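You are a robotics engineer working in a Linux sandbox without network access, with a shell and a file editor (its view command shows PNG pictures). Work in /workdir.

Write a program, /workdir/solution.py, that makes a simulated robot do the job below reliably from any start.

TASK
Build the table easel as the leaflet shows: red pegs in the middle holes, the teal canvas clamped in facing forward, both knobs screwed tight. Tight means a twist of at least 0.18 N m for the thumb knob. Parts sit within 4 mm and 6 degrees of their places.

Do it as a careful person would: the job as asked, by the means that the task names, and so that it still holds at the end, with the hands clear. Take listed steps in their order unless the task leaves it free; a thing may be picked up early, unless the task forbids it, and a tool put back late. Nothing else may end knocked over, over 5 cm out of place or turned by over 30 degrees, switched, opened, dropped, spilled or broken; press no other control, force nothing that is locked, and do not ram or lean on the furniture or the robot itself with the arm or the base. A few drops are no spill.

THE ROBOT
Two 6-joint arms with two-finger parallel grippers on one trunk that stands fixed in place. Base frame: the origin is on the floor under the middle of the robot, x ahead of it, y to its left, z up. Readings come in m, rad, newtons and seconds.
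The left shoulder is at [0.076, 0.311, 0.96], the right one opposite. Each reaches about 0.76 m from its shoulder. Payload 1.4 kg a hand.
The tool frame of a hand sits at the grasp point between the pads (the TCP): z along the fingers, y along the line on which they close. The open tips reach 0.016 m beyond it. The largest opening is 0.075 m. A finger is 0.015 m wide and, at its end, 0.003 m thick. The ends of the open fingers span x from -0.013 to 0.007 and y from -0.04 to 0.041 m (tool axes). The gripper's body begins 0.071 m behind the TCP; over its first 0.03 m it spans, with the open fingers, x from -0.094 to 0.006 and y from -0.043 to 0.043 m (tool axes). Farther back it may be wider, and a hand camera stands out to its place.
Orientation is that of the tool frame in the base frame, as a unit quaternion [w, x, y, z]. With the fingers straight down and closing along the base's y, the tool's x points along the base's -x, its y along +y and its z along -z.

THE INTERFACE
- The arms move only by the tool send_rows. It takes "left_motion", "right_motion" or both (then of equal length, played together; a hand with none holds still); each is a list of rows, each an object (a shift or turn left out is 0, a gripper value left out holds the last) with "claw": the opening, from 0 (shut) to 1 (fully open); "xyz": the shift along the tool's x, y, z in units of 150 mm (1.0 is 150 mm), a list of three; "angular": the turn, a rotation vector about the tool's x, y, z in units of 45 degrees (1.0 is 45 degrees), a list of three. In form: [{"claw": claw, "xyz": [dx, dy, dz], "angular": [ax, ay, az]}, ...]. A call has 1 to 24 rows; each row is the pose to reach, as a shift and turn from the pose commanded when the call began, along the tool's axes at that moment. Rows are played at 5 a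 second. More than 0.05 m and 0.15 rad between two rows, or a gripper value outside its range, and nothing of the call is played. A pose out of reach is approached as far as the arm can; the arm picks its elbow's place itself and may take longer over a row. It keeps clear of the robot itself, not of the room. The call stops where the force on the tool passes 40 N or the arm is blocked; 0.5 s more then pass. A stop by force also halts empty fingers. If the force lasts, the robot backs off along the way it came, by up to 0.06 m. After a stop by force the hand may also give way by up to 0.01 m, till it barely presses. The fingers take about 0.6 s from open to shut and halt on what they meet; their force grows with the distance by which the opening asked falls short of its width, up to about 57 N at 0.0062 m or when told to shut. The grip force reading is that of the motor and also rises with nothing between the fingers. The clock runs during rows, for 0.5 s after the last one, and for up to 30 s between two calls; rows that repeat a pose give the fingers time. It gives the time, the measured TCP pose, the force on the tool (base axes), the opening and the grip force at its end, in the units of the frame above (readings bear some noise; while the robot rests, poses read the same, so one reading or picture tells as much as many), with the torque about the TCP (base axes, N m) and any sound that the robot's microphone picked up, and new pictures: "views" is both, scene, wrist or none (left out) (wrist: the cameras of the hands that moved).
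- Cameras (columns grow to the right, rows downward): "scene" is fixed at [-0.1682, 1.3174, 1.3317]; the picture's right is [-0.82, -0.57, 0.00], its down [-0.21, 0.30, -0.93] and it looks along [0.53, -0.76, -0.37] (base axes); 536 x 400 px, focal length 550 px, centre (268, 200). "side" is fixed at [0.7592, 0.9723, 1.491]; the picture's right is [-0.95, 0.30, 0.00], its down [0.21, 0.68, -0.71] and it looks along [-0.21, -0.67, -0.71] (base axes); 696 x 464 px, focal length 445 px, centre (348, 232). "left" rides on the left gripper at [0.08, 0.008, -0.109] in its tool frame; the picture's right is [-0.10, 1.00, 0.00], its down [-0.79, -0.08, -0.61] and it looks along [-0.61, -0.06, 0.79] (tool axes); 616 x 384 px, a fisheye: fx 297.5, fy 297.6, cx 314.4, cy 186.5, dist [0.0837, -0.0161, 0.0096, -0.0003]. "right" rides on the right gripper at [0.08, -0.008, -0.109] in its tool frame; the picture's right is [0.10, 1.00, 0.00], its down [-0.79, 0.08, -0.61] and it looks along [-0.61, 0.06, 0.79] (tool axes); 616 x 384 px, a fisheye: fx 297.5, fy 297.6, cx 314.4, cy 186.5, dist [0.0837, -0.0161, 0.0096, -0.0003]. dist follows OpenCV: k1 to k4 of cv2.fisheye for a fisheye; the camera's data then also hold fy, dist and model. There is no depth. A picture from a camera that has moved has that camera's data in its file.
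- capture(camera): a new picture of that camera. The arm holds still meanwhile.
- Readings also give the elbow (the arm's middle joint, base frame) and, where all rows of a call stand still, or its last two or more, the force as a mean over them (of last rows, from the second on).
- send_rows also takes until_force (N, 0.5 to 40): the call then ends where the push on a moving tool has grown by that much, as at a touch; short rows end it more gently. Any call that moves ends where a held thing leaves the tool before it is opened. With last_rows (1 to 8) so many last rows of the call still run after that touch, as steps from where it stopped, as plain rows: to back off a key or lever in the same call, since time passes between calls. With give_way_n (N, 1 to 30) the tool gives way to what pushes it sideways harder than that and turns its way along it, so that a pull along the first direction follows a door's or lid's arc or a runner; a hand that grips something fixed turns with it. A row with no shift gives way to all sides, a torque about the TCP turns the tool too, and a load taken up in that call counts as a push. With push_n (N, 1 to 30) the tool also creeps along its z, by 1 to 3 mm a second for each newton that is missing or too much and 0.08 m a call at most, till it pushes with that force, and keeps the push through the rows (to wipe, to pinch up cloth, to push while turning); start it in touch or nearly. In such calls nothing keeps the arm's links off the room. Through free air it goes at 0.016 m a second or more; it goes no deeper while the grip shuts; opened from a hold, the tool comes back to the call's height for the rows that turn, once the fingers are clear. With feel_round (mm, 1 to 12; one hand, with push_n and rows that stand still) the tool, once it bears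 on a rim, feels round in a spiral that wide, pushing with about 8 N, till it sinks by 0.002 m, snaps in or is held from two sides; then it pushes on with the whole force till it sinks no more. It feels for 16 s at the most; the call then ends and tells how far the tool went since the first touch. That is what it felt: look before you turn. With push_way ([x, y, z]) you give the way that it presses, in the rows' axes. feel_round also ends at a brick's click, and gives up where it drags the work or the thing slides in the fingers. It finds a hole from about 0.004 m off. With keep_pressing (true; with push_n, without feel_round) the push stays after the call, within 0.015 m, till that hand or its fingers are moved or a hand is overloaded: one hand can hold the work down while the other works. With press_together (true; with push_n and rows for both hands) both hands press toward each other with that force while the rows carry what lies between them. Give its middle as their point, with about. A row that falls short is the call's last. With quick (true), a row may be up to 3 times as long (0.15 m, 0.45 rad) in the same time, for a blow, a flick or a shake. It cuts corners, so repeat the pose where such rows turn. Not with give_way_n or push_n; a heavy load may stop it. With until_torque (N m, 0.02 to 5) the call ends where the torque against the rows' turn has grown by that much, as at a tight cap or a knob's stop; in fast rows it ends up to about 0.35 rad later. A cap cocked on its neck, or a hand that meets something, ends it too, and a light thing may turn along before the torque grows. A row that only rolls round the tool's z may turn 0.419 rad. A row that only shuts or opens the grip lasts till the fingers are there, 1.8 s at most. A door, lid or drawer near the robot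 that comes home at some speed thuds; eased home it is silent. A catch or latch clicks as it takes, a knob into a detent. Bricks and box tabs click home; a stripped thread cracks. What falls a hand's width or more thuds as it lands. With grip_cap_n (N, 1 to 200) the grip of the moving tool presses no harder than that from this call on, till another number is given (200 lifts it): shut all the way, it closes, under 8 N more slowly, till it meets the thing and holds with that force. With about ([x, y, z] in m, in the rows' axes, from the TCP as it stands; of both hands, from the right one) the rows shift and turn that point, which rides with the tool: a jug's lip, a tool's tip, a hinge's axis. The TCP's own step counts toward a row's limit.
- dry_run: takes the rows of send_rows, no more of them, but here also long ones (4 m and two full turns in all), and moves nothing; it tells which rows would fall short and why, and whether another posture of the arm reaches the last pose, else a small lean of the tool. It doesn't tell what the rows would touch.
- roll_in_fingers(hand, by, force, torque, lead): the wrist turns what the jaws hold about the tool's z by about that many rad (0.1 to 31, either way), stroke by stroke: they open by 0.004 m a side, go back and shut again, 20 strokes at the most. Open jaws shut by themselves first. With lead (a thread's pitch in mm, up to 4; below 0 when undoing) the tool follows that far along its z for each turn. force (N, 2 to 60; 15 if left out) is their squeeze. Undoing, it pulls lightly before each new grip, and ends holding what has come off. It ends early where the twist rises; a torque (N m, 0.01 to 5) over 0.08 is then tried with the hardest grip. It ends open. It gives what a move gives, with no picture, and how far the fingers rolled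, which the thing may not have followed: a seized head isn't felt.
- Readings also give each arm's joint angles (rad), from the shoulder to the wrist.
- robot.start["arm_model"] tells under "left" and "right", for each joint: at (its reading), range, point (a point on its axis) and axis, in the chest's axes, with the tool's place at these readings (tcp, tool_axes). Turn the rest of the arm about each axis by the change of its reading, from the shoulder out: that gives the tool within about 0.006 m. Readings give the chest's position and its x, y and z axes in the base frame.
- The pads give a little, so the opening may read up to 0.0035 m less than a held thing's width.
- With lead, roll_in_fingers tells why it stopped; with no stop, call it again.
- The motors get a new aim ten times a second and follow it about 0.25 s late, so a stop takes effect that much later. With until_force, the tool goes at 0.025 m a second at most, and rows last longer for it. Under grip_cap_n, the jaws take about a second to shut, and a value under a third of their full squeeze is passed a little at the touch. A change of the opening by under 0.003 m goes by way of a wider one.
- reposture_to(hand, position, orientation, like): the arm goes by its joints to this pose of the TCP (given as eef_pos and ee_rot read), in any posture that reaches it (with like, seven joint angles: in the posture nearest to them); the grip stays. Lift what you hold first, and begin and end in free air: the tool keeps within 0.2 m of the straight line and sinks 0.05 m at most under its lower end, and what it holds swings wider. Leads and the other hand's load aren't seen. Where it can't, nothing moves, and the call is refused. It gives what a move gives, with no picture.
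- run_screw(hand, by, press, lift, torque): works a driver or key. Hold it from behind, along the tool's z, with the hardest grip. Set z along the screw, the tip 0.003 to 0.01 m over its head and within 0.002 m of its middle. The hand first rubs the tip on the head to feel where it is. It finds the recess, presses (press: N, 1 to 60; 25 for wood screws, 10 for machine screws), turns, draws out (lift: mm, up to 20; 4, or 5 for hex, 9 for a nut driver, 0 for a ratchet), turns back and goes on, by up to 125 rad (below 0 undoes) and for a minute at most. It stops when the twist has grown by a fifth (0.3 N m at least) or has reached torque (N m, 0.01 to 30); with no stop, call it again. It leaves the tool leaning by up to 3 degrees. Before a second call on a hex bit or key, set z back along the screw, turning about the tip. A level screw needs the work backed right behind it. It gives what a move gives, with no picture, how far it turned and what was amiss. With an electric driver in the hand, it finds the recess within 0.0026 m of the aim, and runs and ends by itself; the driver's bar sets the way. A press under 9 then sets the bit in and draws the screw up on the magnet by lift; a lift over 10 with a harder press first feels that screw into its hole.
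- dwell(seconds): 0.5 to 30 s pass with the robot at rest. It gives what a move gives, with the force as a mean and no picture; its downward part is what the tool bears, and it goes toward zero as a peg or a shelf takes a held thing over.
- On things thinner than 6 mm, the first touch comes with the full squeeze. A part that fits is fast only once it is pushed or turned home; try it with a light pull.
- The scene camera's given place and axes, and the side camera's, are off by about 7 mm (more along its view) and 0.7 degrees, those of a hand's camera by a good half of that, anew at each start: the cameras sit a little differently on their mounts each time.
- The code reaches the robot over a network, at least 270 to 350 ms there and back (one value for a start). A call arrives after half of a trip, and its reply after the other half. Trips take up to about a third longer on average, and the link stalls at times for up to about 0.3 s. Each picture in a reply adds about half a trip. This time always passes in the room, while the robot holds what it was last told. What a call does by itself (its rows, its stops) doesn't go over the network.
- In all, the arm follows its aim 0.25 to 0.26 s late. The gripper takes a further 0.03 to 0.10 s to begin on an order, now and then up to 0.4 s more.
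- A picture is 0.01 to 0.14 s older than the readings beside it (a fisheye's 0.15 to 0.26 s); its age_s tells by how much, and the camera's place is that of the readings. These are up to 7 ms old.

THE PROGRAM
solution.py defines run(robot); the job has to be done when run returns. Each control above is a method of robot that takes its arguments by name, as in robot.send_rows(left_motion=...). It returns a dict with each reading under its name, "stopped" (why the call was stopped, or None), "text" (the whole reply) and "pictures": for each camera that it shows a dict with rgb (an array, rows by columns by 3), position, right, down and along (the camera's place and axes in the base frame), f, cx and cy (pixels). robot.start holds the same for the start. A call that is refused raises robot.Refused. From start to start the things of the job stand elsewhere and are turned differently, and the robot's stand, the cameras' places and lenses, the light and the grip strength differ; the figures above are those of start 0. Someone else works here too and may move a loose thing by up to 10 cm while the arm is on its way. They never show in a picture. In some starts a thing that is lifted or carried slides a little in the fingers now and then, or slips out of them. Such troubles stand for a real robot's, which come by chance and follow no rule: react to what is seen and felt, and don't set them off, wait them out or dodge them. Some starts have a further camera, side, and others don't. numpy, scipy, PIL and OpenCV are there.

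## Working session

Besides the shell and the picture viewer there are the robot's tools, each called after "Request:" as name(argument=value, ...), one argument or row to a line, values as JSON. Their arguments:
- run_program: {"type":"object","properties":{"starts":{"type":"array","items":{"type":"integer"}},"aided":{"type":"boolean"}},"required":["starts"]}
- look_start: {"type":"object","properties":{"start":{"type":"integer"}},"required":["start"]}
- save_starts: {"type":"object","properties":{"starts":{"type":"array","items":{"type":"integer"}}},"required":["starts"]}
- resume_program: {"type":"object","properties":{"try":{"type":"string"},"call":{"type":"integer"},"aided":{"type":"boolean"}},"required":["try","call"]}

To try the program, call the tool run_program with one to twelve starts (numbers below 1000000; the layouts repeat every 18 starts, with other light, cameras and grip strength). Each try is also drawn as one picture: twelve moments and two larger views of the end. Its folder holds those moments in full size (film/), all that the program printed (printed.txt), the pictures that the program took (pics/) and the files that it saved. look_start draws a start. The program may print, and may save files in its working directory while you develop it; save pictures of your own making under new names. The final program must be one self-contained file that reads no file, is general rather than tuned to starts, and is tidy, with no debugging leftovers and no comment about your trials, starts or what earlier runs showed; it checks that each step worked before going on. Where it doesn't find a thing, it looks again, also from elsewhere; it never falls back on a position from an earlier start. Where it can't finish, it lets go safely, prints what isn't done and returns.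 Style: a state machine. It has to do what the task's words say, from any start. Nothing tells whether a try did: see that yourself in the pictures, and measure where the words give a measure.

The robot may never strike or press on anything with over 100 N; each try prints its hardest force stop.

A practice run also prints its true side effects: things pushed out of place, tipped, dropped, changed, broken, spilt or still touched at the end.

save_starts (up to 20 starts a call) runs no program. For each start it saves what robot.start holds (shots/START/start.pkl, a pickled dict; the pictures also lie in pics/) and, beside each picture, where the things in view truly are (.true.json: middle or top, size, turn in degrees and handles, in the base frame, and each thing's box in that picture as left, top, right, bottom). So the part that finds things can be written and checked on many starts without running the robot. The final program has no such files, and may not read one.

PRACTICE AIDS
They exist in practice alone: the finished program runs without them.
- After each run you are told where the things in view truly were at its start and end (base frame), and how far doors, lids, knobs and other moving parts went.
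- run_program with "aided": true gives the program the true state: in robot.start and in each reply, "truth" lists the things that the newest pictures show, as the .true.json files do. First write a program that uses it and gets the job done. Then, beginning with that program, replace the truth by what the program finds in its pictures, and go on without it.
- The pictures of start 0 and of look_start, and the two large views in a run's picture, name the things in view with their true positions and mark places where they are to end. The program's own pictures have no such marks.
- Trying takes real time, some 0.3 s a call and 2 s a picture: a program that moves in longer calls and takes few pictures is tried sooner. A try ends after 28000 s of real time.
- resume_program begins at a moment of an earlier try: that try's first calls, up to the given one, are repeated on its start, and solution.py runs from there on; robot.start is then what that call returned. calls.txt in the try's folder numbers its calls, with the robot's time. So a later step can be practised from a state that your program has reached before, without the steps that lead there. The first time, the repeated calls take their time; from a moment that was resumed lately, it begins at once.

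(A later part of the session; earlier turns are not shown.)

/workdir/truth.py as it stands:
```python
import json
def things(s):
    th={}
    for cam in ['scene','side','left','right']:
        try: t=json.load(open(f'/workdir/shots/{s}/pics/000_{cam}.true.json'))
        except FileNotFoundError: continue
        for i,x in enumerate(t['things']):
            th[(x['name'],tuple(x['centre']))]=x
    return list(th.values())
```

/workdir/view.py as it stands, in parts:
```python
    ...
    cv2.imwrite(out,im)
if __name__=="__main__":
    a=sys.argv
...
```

View /workdir/tmp/a.png

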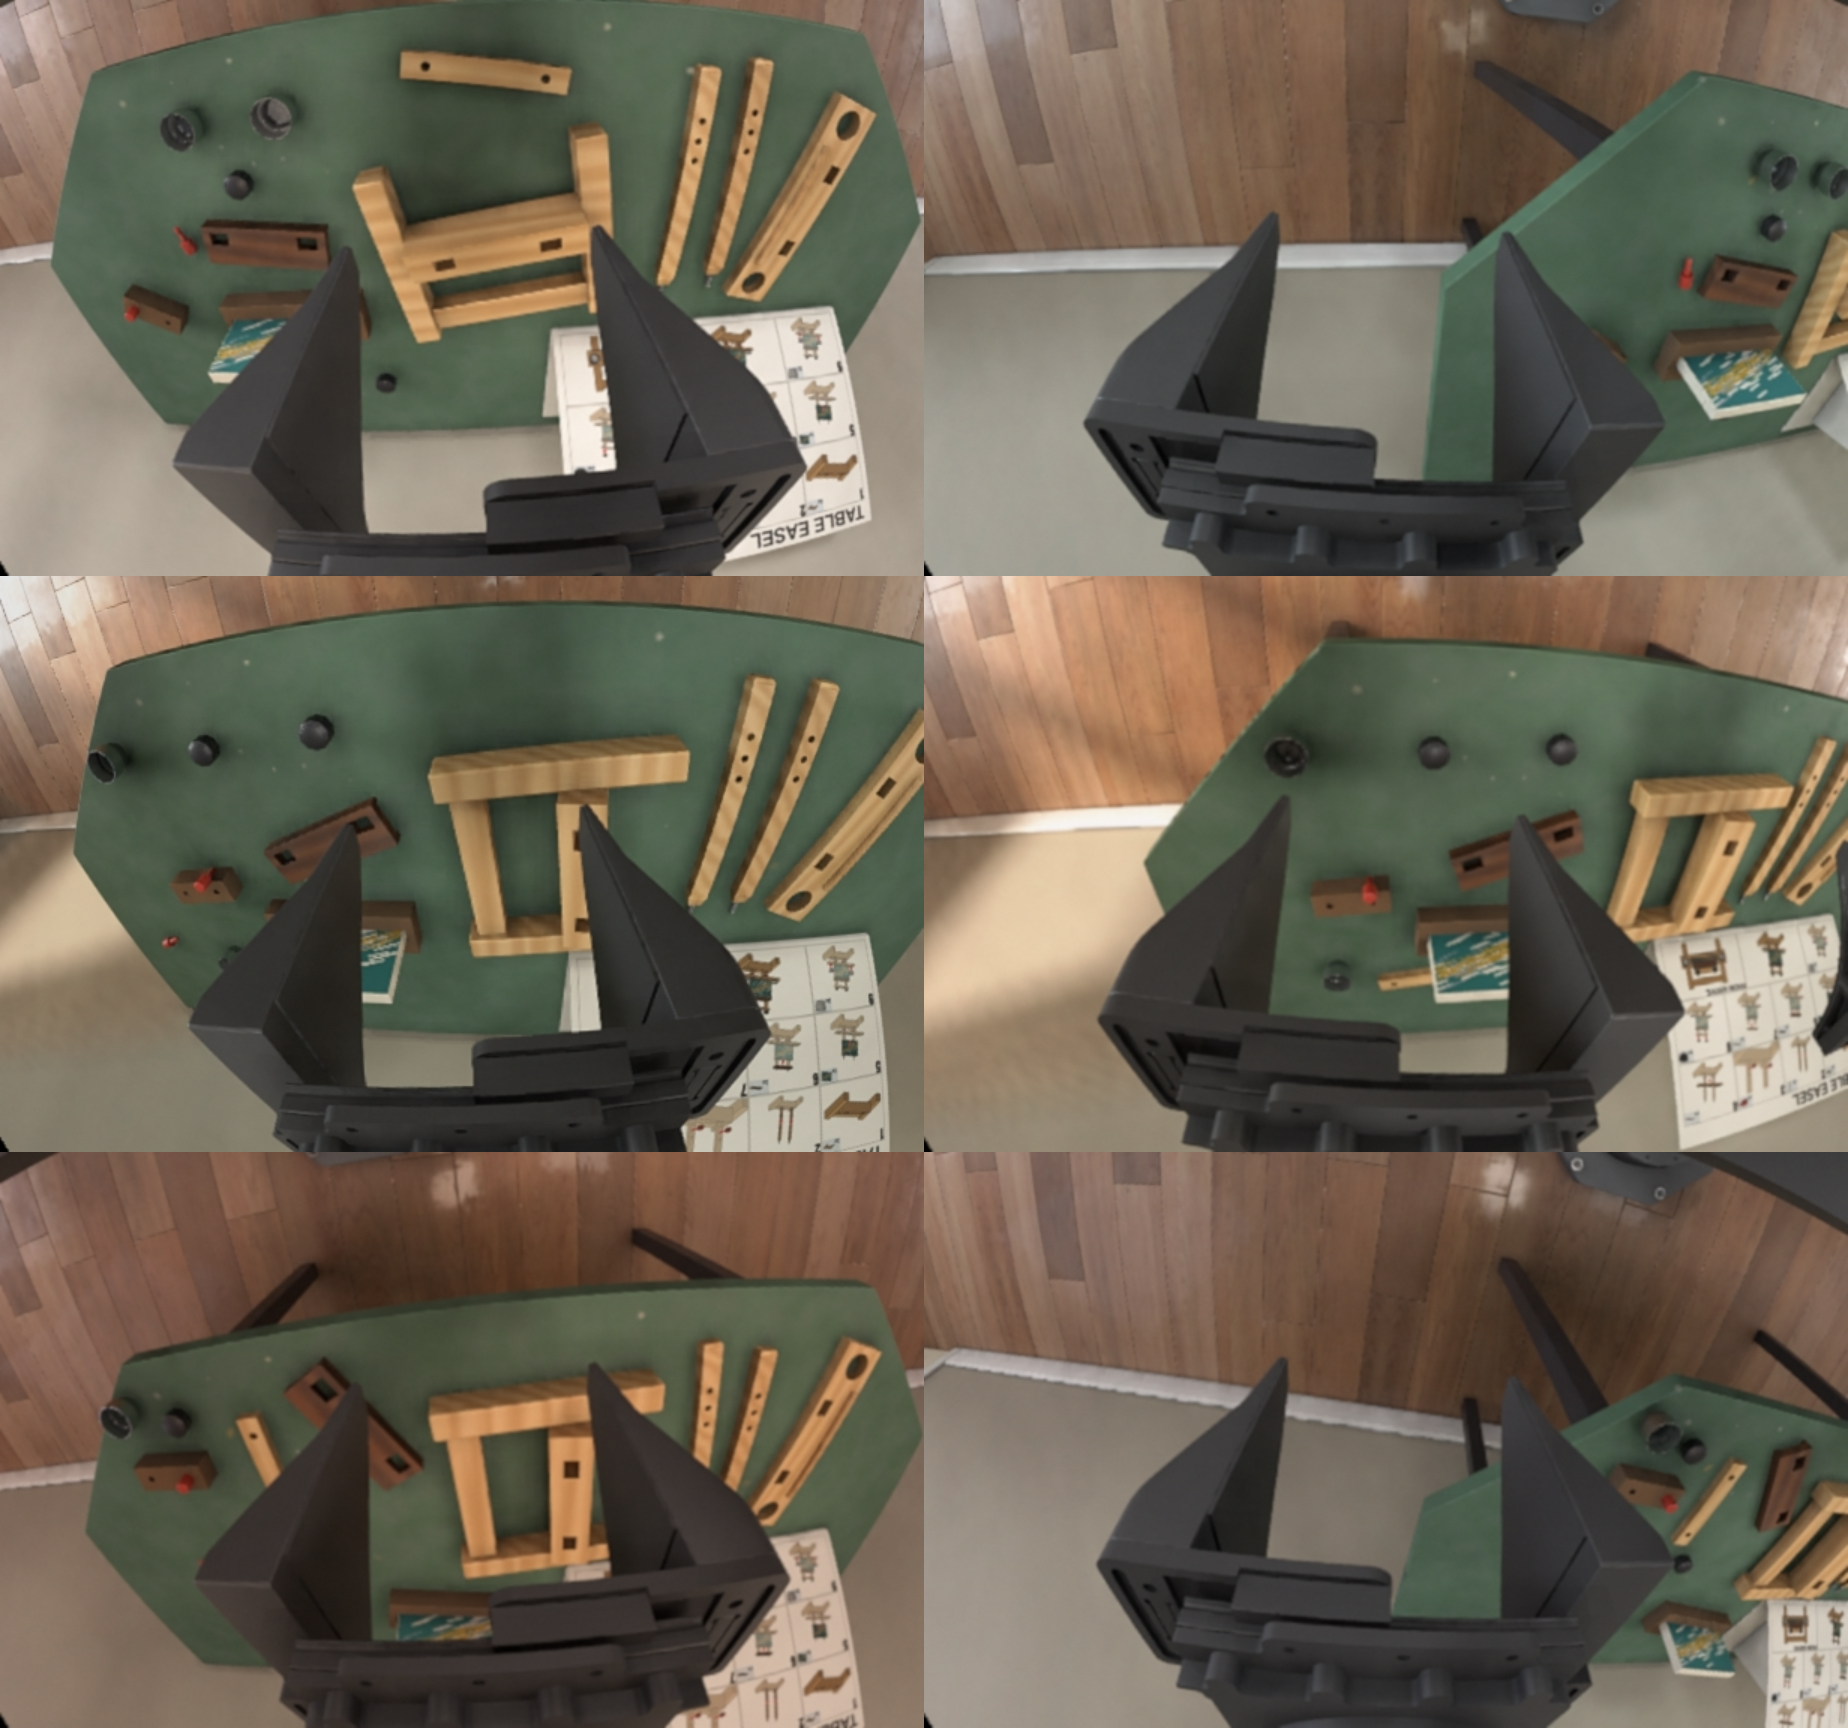

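```bash
cd /workdir; cat > src/a_geom.py <<'EOF'
import numpy as np
import cv2
from scipy import ndimage
from scipy.optimize import least_squares
from scipy.spatial.transform import Rotation

# ---------------------------------------------------------------- rigid motions

EX, EY, EZ = np.eye(3)
rad = np.radians


def vec(*values):
    return np.array(values, float)


def unit(v):
    return np.asarray(v, float) / (np.linalg.norm(v) + 1e-12)


def norm(v):
    return float(np.linalg.norm(v))


def wrap(angle):
    return (angle + np.pi) % (2 * np.pi) - np.pi


def rotation(vector):
    return cv2.Rodrigues(np.array(vector, float))[0]


def rotvec(R):
    return Rotation.from_matrix(R[:3, :3]).as_rotvec()


def pose(R=None, p=None):
    T = np.eye(4)
    if R is not None:
        T[:3, :3] = R
    if p is not None:
        T[:3, 3] = p
    return T


def shift(x, y, z):
    return pose(p=(x, y, z))


def turn(axis, angle):
    return pose(rotation(unit(axis) * angle))


def inv(T):
    return pose(T[:3, :3].T, -T[:3, :3].T @ T[:3, 3])


def apply(T, points):
    return np.asarray(points, float) @ T[:3, :3].T + T[:3, 3]


def moved(T, offset):
    """The pose T, shifted along the base's axes."""
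    return pose(T[:3, :3], T[:3, 3] + offset)


def flat(x, y, z, yaw):
    return shift(x, y, z) @ turn(EZ, yaw)


def yaw_of(T):
    return float(np.arctan2(T[1, 0], T[0, 0]))


def frame(p, z, y):
    """A pose at p with the given z axis and its y axis as near to y as can be."""
    z = unit(z)
    x = unit(np.cross(y, z))
    return pose(np.column_stack([x, np.cross(z, x), z]), p)


def apart(A, B):
    """Distance and angle between two poses."""
    return norm(A[:3, 3] - B[:3, 3]), norm(rotvec(A[:3, :3].T @ B[:3, :3]))


def blend(A, B, s):
    R = A[:3, :3] @ rotation(rotvec(A[:3, :3].T @ B[:3, :3]) * s)
    return pose(R, A[:3, 3] + s * (B[:3, 3] - A[:3, 3]))


# ---------------------------------------------------------------- the arms' kinematics

HANDS = ("left", "right")
SIDE = {"left": 1.0, "right": -1.0}
SHOULDER_Z, UPPER_ARM, FOREARM, WRIST_LINK = 0.96, 0.264, (0.245, 0.06), 0.074
WRIST_IN_TOOL = vec(-0.044, 0.0, -0.1663)
JOINT_LOW = vec(-2.58, -1.535, 0.30, -1.535, -1.535, -2.059)
JOINT_HIGH = vec(2.58, 2.059, 3.054, 1.535, 1.535, 2.059)
TOOL_DOWN = np.diag([-1.0, 1.0, -1.0])


def arm_base(hand):
    return vec(0.06, 0.3 * SIDE[hand], SHOULDER_Z)


def joints_from_reading(hand, reading):
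    """The six angles used here (the same sense for both arms) from the robot's seven."""
    q, s = np.array(reading, float), SIDE[hand]
    return vec(-s * q[0], q[1], q[3], q[4], s * (q[5] - np.pi / 2), s * q[6])


def forward(hand, q, links=False):
    """The tool's pose at these joint angles; with links, also the joints' places and axes."""
    axes = (EZ, EY, EY, EY, EX, EZ)
    steps = ((0, 0, 0), (0.02, 0, 0), (0, 0, UPPER_ARM), (FOREARM[0], 0, FOREARM[1]),
             (0, 0, -WRIST_LINK), (0, 0, 0))
    angles = q - vec(0, 0, np.pi / 2, np.pi / 2, 0, 0)
    R, p, places, ways = np.eye(3), arm_base(hand), [], []
    for axis, step, angle in zip(axes, steps, angles):
        p = p + R @ step
        places.append(p)
        ways.append(R @ axis)
        R = R @ rotation(axis * angle)
    R = R @ TOOL_DOWN
    T = pose(R, p - R @ WRIST_IN_TOOL)
    return (T, np.array(places), np.array(ways)) if links else T


def inverse(hand, T):
    """Joint angles for a tool pose, and how far they keep from their limits (below 0: no reach)."""
    w = apply(T, WRIST_IN_TOOL) - arm_base(hand)
    q0 = np.arctan2(w[1], w[0])
    c, s = np.cos(q0), np.sin(q0)
    M = np.array([[c, s, 0], [-s, c, 0], [0, 0, 1]]) @ T[:3, :3] @ TOOL_DOWN
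    pitch = np.arctan2(M[0, 2], M[2, 2])
    q4 = -np.arcsin(np.clip(M[1, 2], -1, 1))
    q5 = np.arctan2(M[1, 0], M[1, 1])
    r = np.hypot(w[0], w[1]) - 0.02 + WRIST_LINK * np.sin(pitch)
    h = w[2] + WRIST_LINK * np.cos(pitch)
    fore, kink = np.hypot(*FOREARM), np.arctan2(FOREARM[1], FOREARM[0])
    cos_bend = (r * r + h * h - UPPER_ARM ** 2 - fore ** 2) / (2 * UPPER_ARM * fore)
    bend = np.arccos(np.clip(cos_bend, -1, 1))
    q1 = np.arctan2(r, h) - np.arctan2(fore * np.sin(bend), UPPER_ARM + fore * np.cos(bend))
    q2 = bend + kink
    q = vec(q0, q1, q2, wrap(pitch - q1 - q2 + np.pi), q4, q5)
    margin = min((q - JOINT_LOW).min(), (JOINT_HIGH - q).min())
    return q, float(margin - max(cos_bend - 1, 0))
EOF
cat > t1.py <<'EOF'
import sys; sys.path.insert(0,'src')
from a_geom import *
import pickle
from truth import things
np.set_printoptions(precision=4,suppress=True,linewidth=160)
for s in [0,3]:
    d=pickle.load(open(f'shots/{s}/start.pkl','rb'))
    for h in HANDS:
        q=joints_from_reading(h,d[h+'_joint angles']);T=forward(h,q)
        qq=d[h+'_ee_rot'];Rm=Rotation.from_quat([*qq[1:],qq[0]]).as_matrix()
        print(apart(T,pose(Rm,d[h+'_eef_pos'])),q,inverse(h,T))
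for s in range(18):
    o=[]
    for x in things(s):
        c=np.array(x['centre']); r=min(norm((c-arm_base(h))[:2]) for h in HANDS)
        if r>0.6 and 'block' not in x['name']: o.append('%s %.3f'%(x['name'].split()[1],r))
    print(s,o)
EOF
python3 t1.py
```

```text
(0.000299676631733408, 0.0015790527984025334) [ 0.609   0.079   1.616   1.442   0.0172 -0.606 ] (array([ 0.609 ,  0.079 ,  1.616 ,  1.442 ,  0.0172, -0.606 ]), 0.09300000000000064)
(0.0003917891925900959, 0.0034902121770207448) [ 0.55    0.284   1.518   1.319   0.0118 -0.55  ] (array([ 0.55  ,  0.284 ,  1.518 ,  1.319 ,  0.0118, -0.55  ]), 0.21600000000000086)
(0.00046778351093184104, 0.0021735390643309884) [-0.405   0.049   1.59    1.494   0.0122  0.403 ] (array([-0.405 ,  0.049 ,  1.59  ,  1.494 ,  0.0122,  0.403 ]), 0.04100000000000015)
(0.00028254706665054925, 0.001191842569492761) [-0.457   0.101   1.604   1.44   -0.0172  0.45  ] (array([-0.457 ,  0.101 ,  1.604 ,  1.44  , -0.0172,  0.45  ]), 0.09500000000000042)
0 ['peg 0.726', 'canvas 0.667', 'knob 0.717']
1 ['cup 0.693', 'canvas 0.631']
2 ['canvas 0.647', 'knob 0.699']
3 ['cup 0.652', 'canvas 0.657']
4 ['cup 0.675', 'peg 0.624']
5 ['canvas 0.647']
6 ['knob 0.661']
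7 ['cup 0.638', 'peg 0.665', 'canvas 0.731']
8 ['peg 0.613', 'cup 0.694']
9 ['cup 0.666', 'canvas 0.618', 'knob 0.719']
10 ['cup 0.646', 'rail 0.727', 'knob 0.689']
11 ['peg 0.620', 'cup 0.652', 'canvas 0.631', 'rail 0.704']
12 ['canvas 0.718', 'knob 0.623']
13 ['peg 0.678', 'clamp 0.696', 'knob 0.642']
14 ['canvas 0.721', 'knob 0.614']
15 ['peg 0.613', 'canvas 0.687', 'knob 0.661']
16 ['knob 0.717']
17 ['cup 0.692', 'knob 0.615']
```

```bash
cd /workdir; mkdir -p exp; cat > build.py <<'EOF'
import sys, re
def build(files, out='solution.py'):
    txt=''
    for f in files:
        s=open(f).read()
        s=re.sub(r'^from [a-z]_\w+ import \*\n','',s,flags=re.M)
        txt+=s.strip('\n')+'\n\n\n'
    open(out,'w').write(txt.rstrip('\n')+'\n')
    compile(txt,out,'exec')
    print('built',len(txt.splitlines()),'lines')
if __name__=='__main__': build(sys.argv[1:])
EOF
cat > exp/logger.py <<'EOF'
import pickle, time as _time
class Logged:
    def __init__(self, robot):
        self._r=robot; self.start=robot.start; self.Refused=robot.Refused; self.log=[('start',{},self._slim(robot.start))]
    def _slim(self, r):
        if not isinstance(r,dict): return r
        d=dict(r)
        d['pictures']={k:{**{a:b for a,b in v.items() if a!='rgb'},'png':cv2.imencode('.png',np.ascontiguousarray(v['rgb'][:,:,::-1]))[1].tobytes()} for k,v in (r.get('pictures') or {}).items()}
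        return d
    def __getattr__(self, name):
        f=getattr(self._r,name)
        def g(**kw):
            try: r=f(**kw)
            except self.Refused as e:
                self.log.append((name,kw,'REFUSED '+str(e))); print('REFUSED',name,e); raise
            self.log.append((name,kw,self._slim(r)))
            return r
        return g
    def note(self, what, data): self.log.append(('note',{'what':what},data))
    def dump(self): pickle.dump(self.log,open('log.pkl','wb'))
EOF
cat > exp/e1.py <<'EOF'
def quat(T):
    q=Rotation.from_matrix(T[:3,:3]).as_quat(); return [float(q[3]),*map(float,q[:3])]
def meas(r,h):
    q=r[h+'_ee_rot']; return pose(Rotation.from_quat([*q[1:],q[0]]).as_matrix(),r[h+'_eef_pos'])
def down(h,p,tilt,roll=0.0):
    d=np.array(p)-arm_base(h); a=np.arctan2(d[1],d[0])
    return pose(rotation(EZ*a)@rotation(-EY*rad(tilt))@TOOL_DOWN@rotation(EZ*rad(roll)),p)
def run(robot):
    R=Logged(robot)
    try: main(R)
    finally: R.dump()
def main(R):
    cmd={h:meas(R.start,h) for h in HANDS}
    first=[True]
    def go(h,T,cap=True,**kw):
        print(h,np.round(T[:3,3],3),inverse(h,T)[1])
        d,a=apart(cmd[h],T); n=max(1,int(np.ceil(max(d/0.03,a/0.1))))
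        while n>0:
            k=min(n,24); rows=[]
            for i in range(1,k+1):
                D=inv(cmd[h])@blend(cmd[h],T,i/n)
                rows.append({'xyz':list(map(float,D[:3,3]/0.15)),'angular':list(map(float,rotvec(D)/(np.pi/4)))})
            r=R.send_rows(**{h+'_motion':rows},**kw)
            cmd[h]=blend(cmd[h],T,k/n); n-=k
            if first[0] or r['stopped']: print(r['text'],list(r.keys()))
        E=inv(T)@meas(r,h); print('   err',np.round((meas(r,h)[:3,3]-T[:3,3])*1000,1),np.round(np.degrees(rotvec(E)),2),r[h+'_contact_force'],r[h+'_wrist_torque'],r['time_s'])
        if cap:
            r=R.capture(camera=h)
            if first[0]: print(r['text'],list(r.keys()))
        first[0]=False
        return r
    L,Rr=HANDS
    go(L,down(L,(0.45,0.47,0.95),30))
    T=down(L,(0.62,0.47,0.95),30)
    r=R.reposture_to(hand=L,position=list(T[:3,3]),orientation=quat(T)); print(r['text']); cmd[L]=T
    R.capture(camera=L)
    print(R.dry_run(left_motion=[{'xyz':[0,0,1.5]}])['text'])
    go(L,down(L,(0.66,0.50,0.90),35))
    go(L,down(L,(0.68,0.40,0.88),35))
    go(L,down(L,(0.64,0.58,0.87),40))
    go(L,down(L,(0.58,0.58,0.87),20))
    go(L,down(L,(0.58,0.54,0.80),25))
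    go(L,down(L,(0.52,0.60,0.80),10))
    go(L,down(L,(0.50,0.41,0.80),0))
    go(L,down(L,(0.64,0.41,0.79),35))
    go(L,down(L,(0.58,0.30,0.86),15))
    go(L,down(L,(0.54,0.22,0.84),10))
    go(L,down(L,(0.46,0.22,0.84),30))
    go(L,down(L,(0.52,0.20,0.86),10,60))
    go(L,down(L,(0.52,0.24,0.86),10,-60))
    go(L,down(L,(0.48,0.05,0.82),10,0))
    go(L,down(L,(0.40,0.40,0.95),10,0))
    go(Rr,down(Rr,(0.45,-0.10,0.90),0))
    go(Rr,down(Rr,(0.44,-0.08,0.81),0))
    go(Rr,down(Rr,(0.47,0.02,0.81),10))
    go(Rr,down(Rr,(0.49,-0.16,0.79),0))
    go(Rr,down(Rr,(0.52,-0.27,0.79),10))
    go(Rr,down(Rr,(0.59,-0.29,0.78),20))
    go(Rr,down(Rr,(0.62,-0.18,0.81),30))
    go(Rr,down(Rr,(0.58,-0.02,0.87),30))
    go(Rr,down(Rr,(0.60,-0.30,0.90),40))
    go(Rr,down(Rr,(0.70,-0.30,0.84),70))
    for z in (0.82,0.80,0.79,0.78,0.77,0.76):
        r=go(Rr,down(Rr,(0.70,-0.30,z),70),cap=False)
        if r['stopped']: break
    R.capture(camera='scene');R.capture(camera='side');R.capture(camera='right')
    print(R.dwell(seconds=1)['text'])
EOF
python3 build.py src/a_geom.py exp/logger.py exp/e1.py
```

```text
built 241 lines
```

Request:
run_program(
  starts=[0],
  aided=true,
)

```text
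start 0: the program crashed; ended at 3 s after 3 calls; force stops 0; side effects: none; picture: runs/002_start0/film.png
truly, at the start (base frame, m): easel foot middle [0.528, 0.221, 0.769], turned -94.0 degrees; easel upright middle [0.54, 0.376, 0.747], turned -94.0 degrees; stop peg middle [0.74, 0.046, 0.747], turned 112.0 degrees; palette cup middle [0.427, -0.079, 0.754], turned -113.0 degrees; easel upright middle [0.528, 0.442, 0.747], turned -86.0 degrees; stop peg middle [0.578, -0.293, 0.747], turned -1.0 degrees; palette cup middle [0.568, 0.0, 0.754], turned 176.0 degrees; easel ledge middle [0.55, 0.585, 0.75], turned 143.0 degrees; teal canvas middle [0.665, -0.018, 0.797], turned -90.0 degrees; canvas clamp middle [0.452, 0.021, 0.748], turned 167.0 degrees; head rail middle [0.47, -0.166, 0.746], turned 153.0 degrees; thumb knob middle [0.742, -0.078, 0.75], turned 180.0 degrees; thumb knob middle [0.509, -0.267, 0.75], turned -110.0 degrees; peg block middle [0.612, -0.175, 0.753], turned -90.0 degrees; canvas block middle [0.665, -0.018, 0.753], turned -90.0 degrees
truly, at the end (base frame, m): easel foot middle [0.528, 0.221, 0.769], turned -94.0 degrees; easel upright middle [0.54, 0.376, 0.747], turned -94.0 degrees; stop peg middle [0.74, 0.046, 0.747], turned 112.0 degrees; palette cup middle [0.427, -0.079, 0.754], turned -113.0 degrees; easel upright middle [0.528, 0.442, 0.747], turned -86.0 degrees; palette cup middle [0.568, 0.0, 0.754], turned 176.0 degrees; easel ledge middle [0.55, 0.585, 0.75], turned 143.0 degrees; teal canvas middle [0.665, -0.018, 0.797], turned -90.0 degrees; canvas clamp middle [0.452, 0.021, 0.748], turned 167.0 degrees; head rail middle [0.47, -0.166, 0.746], turned 153.0 degrees; thumb knob middle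 [0.742, -0.078, 0.75], turned 180.0 degrees; thumb knob middle [0.509, -0.267, 0.75], turned -110.0 degrees; easel leaflet middle [0.8, 0.492, 0.873], turned -88.0 degrees; peg block middle [0.612, -0.175, 0.753], turned -90.0 degrees; canvas block middle [0.665, -0.018, 0.753], turned -90.0 degrees
left [0.45 0.47 0.95] 0.8611305198790908
time_s: 2.3
left_eef_pos: [0.4485, 0.4691, 0.9578]
left_ee_rot: [0.259, -0.193, 0.945, 0.051]
left_contact_force: [0.3, -0.4, 2.1]
left_wrist_torque: [-0.04, 0.05, -0.02]
left_opening: 0.0749
left_grasp_force: 0.0
left_joint angles: [-0.412, 0.264, 0.0, 1.658, 0.688, 1.564, -0.005]
left_elbow: [0.1397, 0.3352, 1.2139]
right_eef_pos: [0.3142, -0.1147, 0.9749]
right_ee_rot: [0.004, 0.001, 1.0, 0.01]
right_contact_force: [0.1, 0.2, -0.5]
right_wrist_torque: [-0.01, -0.02, 0.0]
right_opening: 0.075
right_grasp_force: 0.0
right_joint angles: [0.548, 0.284, 0.0, 1.518, 1.319, 1.557, 0.55]
right_elbow: [0.1429, -0.2518, 1.2134]
left joints allow a turn about the tool's z of: [2.094, -2.094]
chest position: [0.0001, 0.0002, 0.96]
chest axes: [[1.0, 0.0, 0.0], [0.0, 1.0, 0.0], [0.0, 0.0, 1.0]] ['stopped', 'text', 'time_s', 'left_eef_pos', 'left_ee_rot', 'left_contact_force', 'left_wrist_torque', 'left_opening', 'left_grasp_force', 'left_joint angles', 'left_elbow', 'right_eef_pos', 'right_ee_rot', 'right_contact_force', 'right_wrist_torque', 'right_opening', 'right_grasp_force', 'right_joint angles', 'right_elbow', "left joints allow a turn about the tool's z of", 'chest position', 'chest axes', 'truth', 'pictures']
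   err [-1.5 -0.9  7.8] [ 0.44 -0.61  0.35] [0.3, -0.4, 2.1] [-0.04, 0.05, -0.02] 2.3
taken ['stopped', 'text', 'taken', 'truth', 'pictures']
REFUSED reposture_to it found no way there; nothing moved
Traceback (most recent call last):
  File "solution.py", line 182, in run
    try: main(R)
         ~~~~^^^
  File "solution.py", line 207, in main
    r=R.reposture_to(hand=L,position=list(T[:3,3]),orientation=quat(T)); print(r['text']); cmd[L]=T
  File "solution.py", line 163, in g
    try: r=f(**kw)
           ~^^^^^^
Refused: it found no way there; nothing moved
```

```bash
cd /workdir; python3 - <<'EOF'
s=open('exp/e1.py').read()
s=s.replace("""    return pose(rotation(EZ*a)@rotation(-EY*rad(tilt))@TOOL_DOWN@rotation(EZ*rad(roll)),p)""","""    while True:
        T=pose(rotation(EZ*a)@rotation(-EY*rad(tilt))@TOOL_DOWN@rotation(EZ*rad(roll)),p)
        if inverse(h,T)[1]>0.1 or tilt>80: print('tilt',tilt); return T
        tilt+=2""")
s=s.replace("(0.66,0.50,0.90),35","(0.65,0.50,0.92),35").replace("(0.68,0.40,0.88),35","(0.65,0.40,0.90),35").replace("(0.64,0.58,0.87),40","(0.62,0.58,0.89),40")
open('exp/e1.py','w').write(s)
EOF
python3 build.py src/a_geom.py exp/logger.py exp/e1.py; ls runs/002_start0 runs/002_start0/*; cat runs/002_start0/calls.txt
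```

```text
built 244 lines
runs/002_start0/calls.txt
runs/002_start0/film.png
runs/002_start0/log.pkl
runs/002_start0/printed.txt
runs/002_start0/solution.py

runs/002_start0:
calls.txt
film
film.png
log.pkl
pics
printed.txt
solution.py

runs/002_start0/film:
00_0s.png
01_0s.png
02_0s.png
03_0s.png
04_0s.png
05_0s.png
06_3s.png
07_3s.png
08_3s.png
09_3s.png
10_3s.png
11_3s.png

runs/002_start0/pics:
000_left.json
000_left.png
000_right.json
000_right.png
000_scene.json
000_scene.png
000_side.json
000_side.png
002_left.json
002_left.png
1 2.3 s send_rows
2 2.6 s capture
```

Request:
run_program(
  starts=[0],
  aided=true,
)

```text
start 0: the program ran to its end; ended at 86 s after 65 calls; force stops 0; side effects: none; picture: runs/003_start0/film.png
truly, at the start (base frame, m): easel foot middle [0.528, 0.221, 0.769], turned -94.0 degrees; easel upright middle [0.54, 0.376, 0.747], turned -94.0 degrees; stop peg middle [0.74, 0.046, 0.747], turned 112.0 degrees; palette cup middle [0.427, -0.079, 0.754], turned -113.0 degrees; easel upright middle [0.528, 0.442, 0.747], turned -86.0 degrees; stop peg middle [0.578, -0.293, 0.747], turned -1.0 degrees; palette cup middle [0.568, 0.0, 0.754], turned 176.0 degrees; easel ledge middle [0.55, 0.585, 0.75], turned 143.0 degrees; teal canvas middle [0.665, -0.018, 0.797], turned -90.0 degrees; canvas clamp middle [0.452, 0.021, 0.748], turned 167.0 degrees; head rail middle [0.47, -0.166, 0.746], turned 153.0 degrees; thumb knob middle [0.742, -0.078, 0.75], turned 180.0 degrees; thumb knob middle [0.509, -0.267, 0.75], turned -110.0 degrees; peg block middle [0.612, -0.175, 0.753], turned -90.0 degrees; canvas block middle [0.665, -0.018, 0.753], turned -90.0 degrees
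truly, at the end (base frame, m): easel foot middle [0.528, 0.22, 0.769], turned -94.0 degrees; easel upright middle [0.54, 0.376, 0.747], turned -94.0 degrees; stop peg middle [0.74, 0.046, 0.747], turned 112.0 degrees; palette cup middle [0.427, -0.079, 0.754], turned -113.0 degrees; easel upright middle [0.528, 0.442, 0.747], turned -86.0 degrees; stop peg middle [0.587, -0.293, 0.747], turned 2.0 degrees; palette cup middle [0.568, 0.0, 0.754], turned 176.0 degrees; easel ledge middle [0.55, 0.585, 0.75], turned 143.0 degrees; teal canvas middle [0.665, -0.018, 0.797], turned -90.0 degrees; canvas clamp middle [0.452, 0.021, 0.748], turned 167.0 degrees; head rail middle [0.47, -0.166, 0.746], turned 153.0 degrees; thumb knob middle [0.742, -0.078, 0.75], turned 180.0 degrees; thumb knob middle [0.509, -0.267, 0.75], turned -110.0 degrees; peg block middle [0.616, -0.152, 0.753], turned -102.0 degrees; canvas block middle [0.665, -0.018, 0.753], turned -90.0 degrees; easel leaflet middle [0.8, 0.492, 0.873], turned -88.0 degrees
ilt 10
right [ 0.52 -0.27  0.79] 0.7426964854983222
   err [-5.3 -0.9 -9.3] [ 0.14  1.52 -0.3 ] [3.7, -0.3, -0.9] [-0.05, 0.06, -0.02] 62.2
tilt 20
right [ 0.59 -0.29  0.78] 0.763029964101609
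   err [-4.3  0.2  2. ] [ 0.26  0.42 -0.24] [-4.3, 0.3, 0.0] [-0.01, 0.04, 0.01] 64.3
tilt 30
right [ 0.62 -0.18  0.81] 0.7207804502607507
   err [-5.5 -4.1 -5.2] [-0.    1.21  0.36] [-2.8, -0.6, 0.2] [0.01, 0.01, 0.02] 66.4
tilt 30
right [ 0.58 -0.02  0.87] 0.29279674914718107
   err [ 0.8 -3.6  3.7] [ 0.07 -0.63  0.44] [-6.1, -3.2, -1.6] [0.09, -0.04, -0.05] 69.1
tilt 40
right [ 0.6 -0.3  0.9] 1.1318631792980323
   err [ -2.4   1.2 -10.7] [ 0.24  1.46 -0.33] [0.3, 0.6, -0.6] [-0.01, 0.01, 0.03] 72.7
tilt 70
right [ 0.7  -0.3   0.84] 0.979342564578493
   err [-3.6  1.1  0.7] [ 0.09  0.94 -0.07] [-4.0, 0.1, 1.0] [-0.01, 0.05, 0.0] 75.4
tilt 70
right [ 0.7  -0.3   0.82] 0.9315347842701367
   err [-3.2  0.9  1.4] [ 0.25  0.78 -0.04] [-2.6, 0.3, 0.6] [-0.01, 0.04, -0.03] 77.0
tilt 70
right [ 0.7 -0.3  0.8] 0.8871442486014176
   err [-3.4  1.   1.8] [ 0.25  0.78 -0.04] [-0.9, -0.3, 0.5] [-0.02, 0.03, -0.02] 78.1
tilt 70
right [ 0.7  -0.3   0.79] 0.8663073761036271
   err [-1.1  0.9  6.7] [ 0.35  0.52 -0.1 ] [-3.4, 0.5, 2.4] [0.02, 0.03, -0.01] 79.2
tilt 70
right [ 0.7  -0.3   0.78] 0.846418059190517
   err [ 1.6  1.1 17.4] [ 0.25 -0.05 -0.04] [-6.0, -0.3, 7.3] [-0.03, 1.11, 0.01] 80.3
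tilt 70
right [ 0.7  -0.3   0.77] 0.8275082711200625
   err [ 4.8  1.4 28.1] [ 0.19 -0.62 -0.13] [-7.7, 0.2, 12.5] [-0.03, 2.08, 0.0] 81.4
tilt 70
right [ 0.7  -0.3   0.76] 0.8096104299453712
   err [ 7.5  1.2 38.3] [ 0.19 -1.04 -0.13] [-11.9, 0.4, 17.5] [-0.02, 2.96, -0.08] 82.5
time_s: 86.0
left_eef_pos: [0.4002, 0.4013, 0.9465]
left_ee_rot: [0.086, -0.145, 0.986, 0.015]
left_contact_force: [0.0, -0.6, 0.7]
left_mean force: [0.33, -0.11, -0.35]
left_wrist_torque: [0.02, -0.05, 0.01]
left_opening: 0.0749
left_grasp_force: 0.0
left_joint angles: [-0.288, 0.33, 0.0, 1.557, 1.082, 1.576, 0.003]
left_elbow: [0.1608, 0.3317, 1.2097]
right_eef_pos: [0.7076, -0.2988, 0.7984]
right_ee_rot: [0.581, 0.0, 0.814, -0.002]
right_contact_force: [-10.6, 0.1, 17.4]
right_mean force: [-11.29, 0.43, 16.92]
right_wrist_torque: [-0.07, 2.94, -0.12]
right_opening: 0.075
right_grasp_force: 0.0
right_joint angles: [0.003, 1.058, 0.0, 1.503, -0.66, 1.578, 0.0]
right_elbow: [0.3079, -0.2978, 1.0885]
chest position: [-0.0003, 0.0003, 0.96]
chest axes: [[1.0, 0.0, 0.0005], [0.0, 1.0, -0.0002], [-0.0005, 0.0002, 1.0]]
```

```bash
cd /workdir; cat > lg.py <<'EOF'
import pickle, cv2, numpy as np, glob, sys
def load(run):
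    if isinstance(run,int) or run.isdigit(): run=glob.glob('/workdir/runs/%03d_*'%int(run))[0]
    log=pickle.load(open(run+'/log.pkl','rb'))
    return log
def img(p): return cv2.imdecode(np.frombuffer(p['png'],np.uint8),1)
def pics(log):
    out=[]
    for i,(n,kw,r) in enumerate(log):
        if isinstance(r,dict) and 'pictures' in r:
            for c,p in r['pictures'].items(): out.append((i,c,p))
    return out
def sheet(ims,cols,out,size=None):
    if size: ims=[cv2.resize(i,size,interpolation=cv2.INTER_CUBIC) for i in ims]
    ims=list(ims)
    while len(ims)%cols: ims.append(np.zeros_like(ims[0]))
    cv2.imwrite(out,np.vstack([np.hstack(ims[i:i+cols]) for i in range(0,len(ims),cols)]))
EOF
grep -A1 -E "^(left|right) \[" runs/003_start0/printed.txt | grep -v '^--' | paste - - | cut -c1-170 | head -30; grep -v '^left\|^right\|^   err\|^tilt\|chest' runs/003_start0/printed.txt | head -20; python3 - <<'EOF'
from lg import *
P=pics(load(3))
print([(i,c) for i,c,p in P])
ims=[cv2.rotate(img(p),cv2.ROTATE_180) for i,c,p in P[5:9]]
sheet(ims,2,'tmp/a.png',(1000,624))
EOF
```

```text
left [0.45 0.47 0.95] 0.8611305198790908	time_s: 2.3
left [0.65 0.5  0.92] 0.30009632874652853	   err [ 1.6 -3.6 -3. ] [0.43 0.26 0.28] [6.4, 2.3, -0.4] [-0.03, 0.11, -0.03] 7.0
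left [0.65 0.4  0.9 ] 0.3867414619659513	   err [ 0.1  0.6 -6.6] [-0.05  0.57 -0.09] [6.6, 1.6, 0.4] [-0.01, 0.02, 0.0] 9.4
left [0.62 0.58 0.89] 0.3433439671689011	   err [ 0.6 -1.   9.5] [ 0.08 -0.9   0.13] [-6.0, -3.2, -2.2] [0.01, -0.05, 0.07] 12.4
left [0.58 0.58 0.87] 0.29279674914718107	   err [ 4.4 -0.9  8.3] [-0.08 -1.62  0.31] [3.9, 1.0, 1.1] [-0.04, 0.04, 0.01] 14.2
left [0.58 0.54 0.8 ] 0.48891827907620716	   err [-1.1  1.9  5.2] [-0.16 -0.35 -0.18] [-5.2, -2.3, 0.7] [0.02, -0.04, 0.0] 16.4
left [0.52 0.6  0.8 ] 0.19575586541651102	   err [3.3 1.1 5.7] [-0.06 -1.07  0.21] [-5.8, -3.8, 0.5] [0.07, -0.09, 0.04] 18.5
left [0.5  0.41 0.8 ] 0.40020496937600636	   err [ 1.8  1.3 -7.6] [-0.23 -0.03  0.14] [5.2, 1.3, -1.1] [0.0, 0.02, -0.06] 21.3
left [0.64 0.41 0.79] 0.7797981647239014	   err [-2.8  0.3 -4.5] [ 0.01  0.65 -0.2 ] [-0.6, 0.3, 0.1] [-0.01, 0.04, -0.02] 24.1
left [0.58 0.3  0.86] 0.4228079605934345	   err [4.2 1.1 7.7] [-0.14 -1.33 -0.21] [-7.4, 0.7, -2.0] [0.03, -0.05, 0.01] 26.6
left [0.54 0.22 0.84] 0.4807497824585496	   err [-1.3  0.9 -5.4] [-0.1   0.8  -0.37] [-1.3, 0.0, 0.0] [0.05, -0.05, 0.01] 29.0
left [0.46 0.22 0.84] 1.0340006956007972	   err [ 0.2  1.8 -4.9] [-0.08  1.13 -0.5 ] [3.9, -1.0, -2.1] [-0.02, 0.06, -0.01] 31.2
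left [0.52 0.2  0.86] 0.570463418653836	   err [-0.4  1.2  3.2] [-0.33 -0.77 -0.87] [-4.7, 1.7, -1.5] [-0.02, -0.06, 0.03] 35.1
left [0.52 0.24 0.86] 0.5923939450111957	   err [-1.1 -1.  -7.7] [-0.95  0.41  0.84] [2.4, 0.2, -0.4] [0.07, -0.01, 0.01] 40.9
left [0.48 0.05 0.82] 0.536924908679193	   err [ 2.2 -0.3  4.7] [ 0.2  -0.78 -0.5 ] [-0.9, 0.4, 0.7] [-0.02, 0.01, 0.01] 45.5
left [0.4  0.4  0.95] 0.4419863321174169	   err [-0.5  0.3 -5.4] [-0.36  0.33 -0.2 ] [1.2, -0.1, 0.5] [0.07, -0.01, 0.0] 49.7
right [ 0.45 -0.1   0.9 ] 0.11861278500712547	   err [-1.4  4.   2.9] [-0.34 -1.03  0.08] [-4.4, -2.2, -0.9] [0.03, -0.03, -0.03] 52.4
right [ 0.44 -0.08  0.81] 0.43994113527483836	   err [2.4 0.4 7.6] [-0.26 -0.78  0.63] [0.4, 0.6, 1.6] [-0.02, 0.06, 0.04] 54.6
right [0.47 0.02 0.81] 0.2391990279298904	   err [ 2.3 -0.5  0.4] [-0.17 -0.27  0.64] [-0.9, -1.1, -0.7] [0.01, 0.02, -0.03] 57.2
right [ 0.49 -0.16  0.79] 0.4363480480662021	   err [-1.2 -0.4 -5.3] [-0.05  0.34 -0.16] [-1.1, -0.2, -0.5] [0.01, -0.04, -0.03] 60.0
right [ 0.52 -0.27  0.79] 0.7426964854983222	   err [-5.3 -0.9 -9.3] [ 0.14  1.52 -0.3 ] [3.7, -0.3, -0.9] [-0.05, 0.06, -0.02] 62.2
right [ 0.59 -0.29  0.78] 0.763029964101609	   err [-4.3  0.2  2. ] [ 0.26  0.42 -0.24] [-4.3, 0.3, 0.0] [-0.01, 0.04, 0.01] 64.3
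right [ 0.62 -0.18  0.81] 0.7207804502607507	   err [-5.5 -4.1 -5.2] [-0.    1.21  0.36] [-2.8, -0.6, 0.2] [0.01, 0.01, 0.02] 66.4
right [ 0.58 -0.02  0.87] 0.29279674914718107	   err [ 0.8 -3.6  3.7] [ 0.07 -0.63  0.44] [-6.1, -3.2, -1.6] [0.09, -0.04, -0.05] 69.1
right [ 0.6 -0.3  0.9] 1.1318631792980323	   err [ -2.4   1.2 -10.7] [ 0.24  1.46 -0.33] [0.3, 0.6, -0.6] [-0.01, 0.01, 0.03] 72.7
right [ 0.7  -0.3   0.84] 0.979342564578493	   err [-3.6  1.1  0.7] [ 0.09  0.94 -0.07] [-4.0, 0.1, 1.0] [-0.01, 0.05, 0.0] 75.4
right [ 0.7  -0.3   0.82] 0.9315347842701367	   err [-3.2  0.9  1.4] [ 0.25  0.78 -0.04] [-2.6, 0.3, 0.6] [-0.01, 0.04, -0.03] 77.0
right [ 0.7 -0.3  0.8] 0.8871442486014176	   err [-3.4  1.   1.8] [ 0.25  0.78 -0.04] [-0.9, -0.3, 0.5] [-0.02, 0.03, -0.02] 78.1
right [ 0.7  -0.3   0.79] 0.8663073761036271	   err [-1.1  0.9  6.7] [ 0.35  0.52 -0.1 ] [-3.4, 0.5, 2.4] [0.02, 0.03, -0.01] 79.2
right [ 0.7  -0.3   0.78] 0.846418059190517	   err [ 1.6  1.1 17.4] [ 0.25 -0.05 -0.04] [-6.0, -0.3, 7.3] [-0.03, 1.11, 0.01] 80.3
time_s: 2.3
taken ['stopped', 'text', 'taken', 'truth', 'pictures']
time_s: 4.7
time_s: 86.0
[(0, 'scene'), (0, 'right'), (0, 'left'), (0, 'side'), (2, 'left'), (4, 'left'), (7, 'left'), (9, 'left'), (11, 'left'), (13, 'left'), (15, 'left'), (17, 'left'), (19, 'left'), (21, 'left'), (23, 'left'), (25, 'left'), (27, 'left'), (29, 'left'), (31, 'left'), (33, 'left'), (35, 'left'), (37, 'right'), (39, 'right'), (41, 'right'), (43, 'right'), (45, 'right'), (47, 'right'), (49, 'right'), (51, 'right'), (53, 'right'), (55, 'right'), (62, 'scene'), (63, 'side'), (64, 'right')]
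```

View /workdir/tmp/a.png

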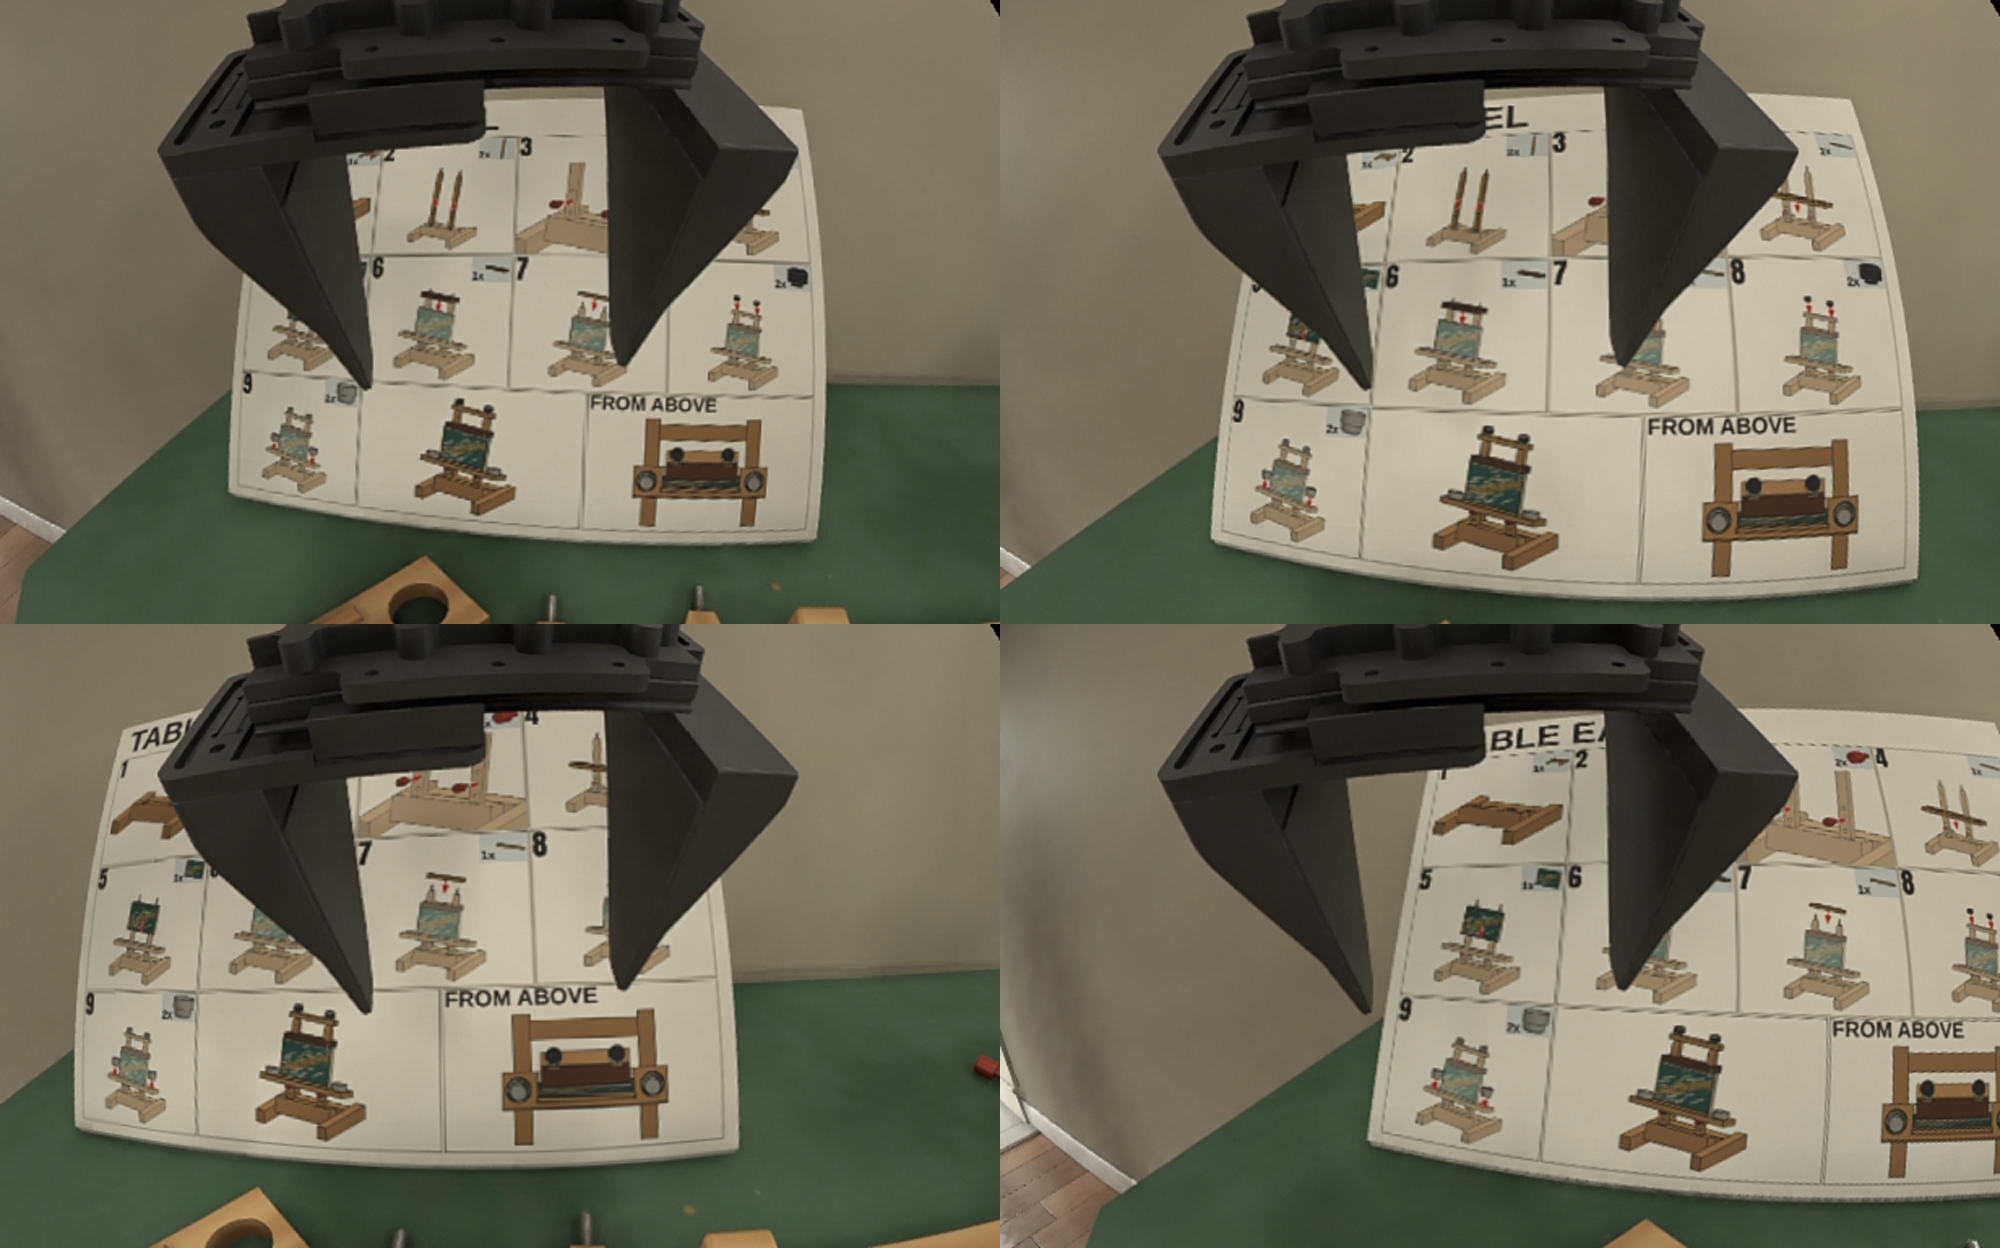

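```bash
cd /workdir; python3 - <<'EOF'
from lg import *
P={i:p for i,c,p in pics(load(3))}
sheet([cv2.rotate(img(P[i]),cv2.ROTATE_180) for i in (13,19,21,25,27,29)],2,'tmp/a.png',(1000,624))
sheet([cv2.rotate(img(P[i]),cv2.ROTATE_180) for i in (39,41,43,45,47,51)],2,'tmp/b.png',(1000,624))
EOF
```

```text
(no output)
```

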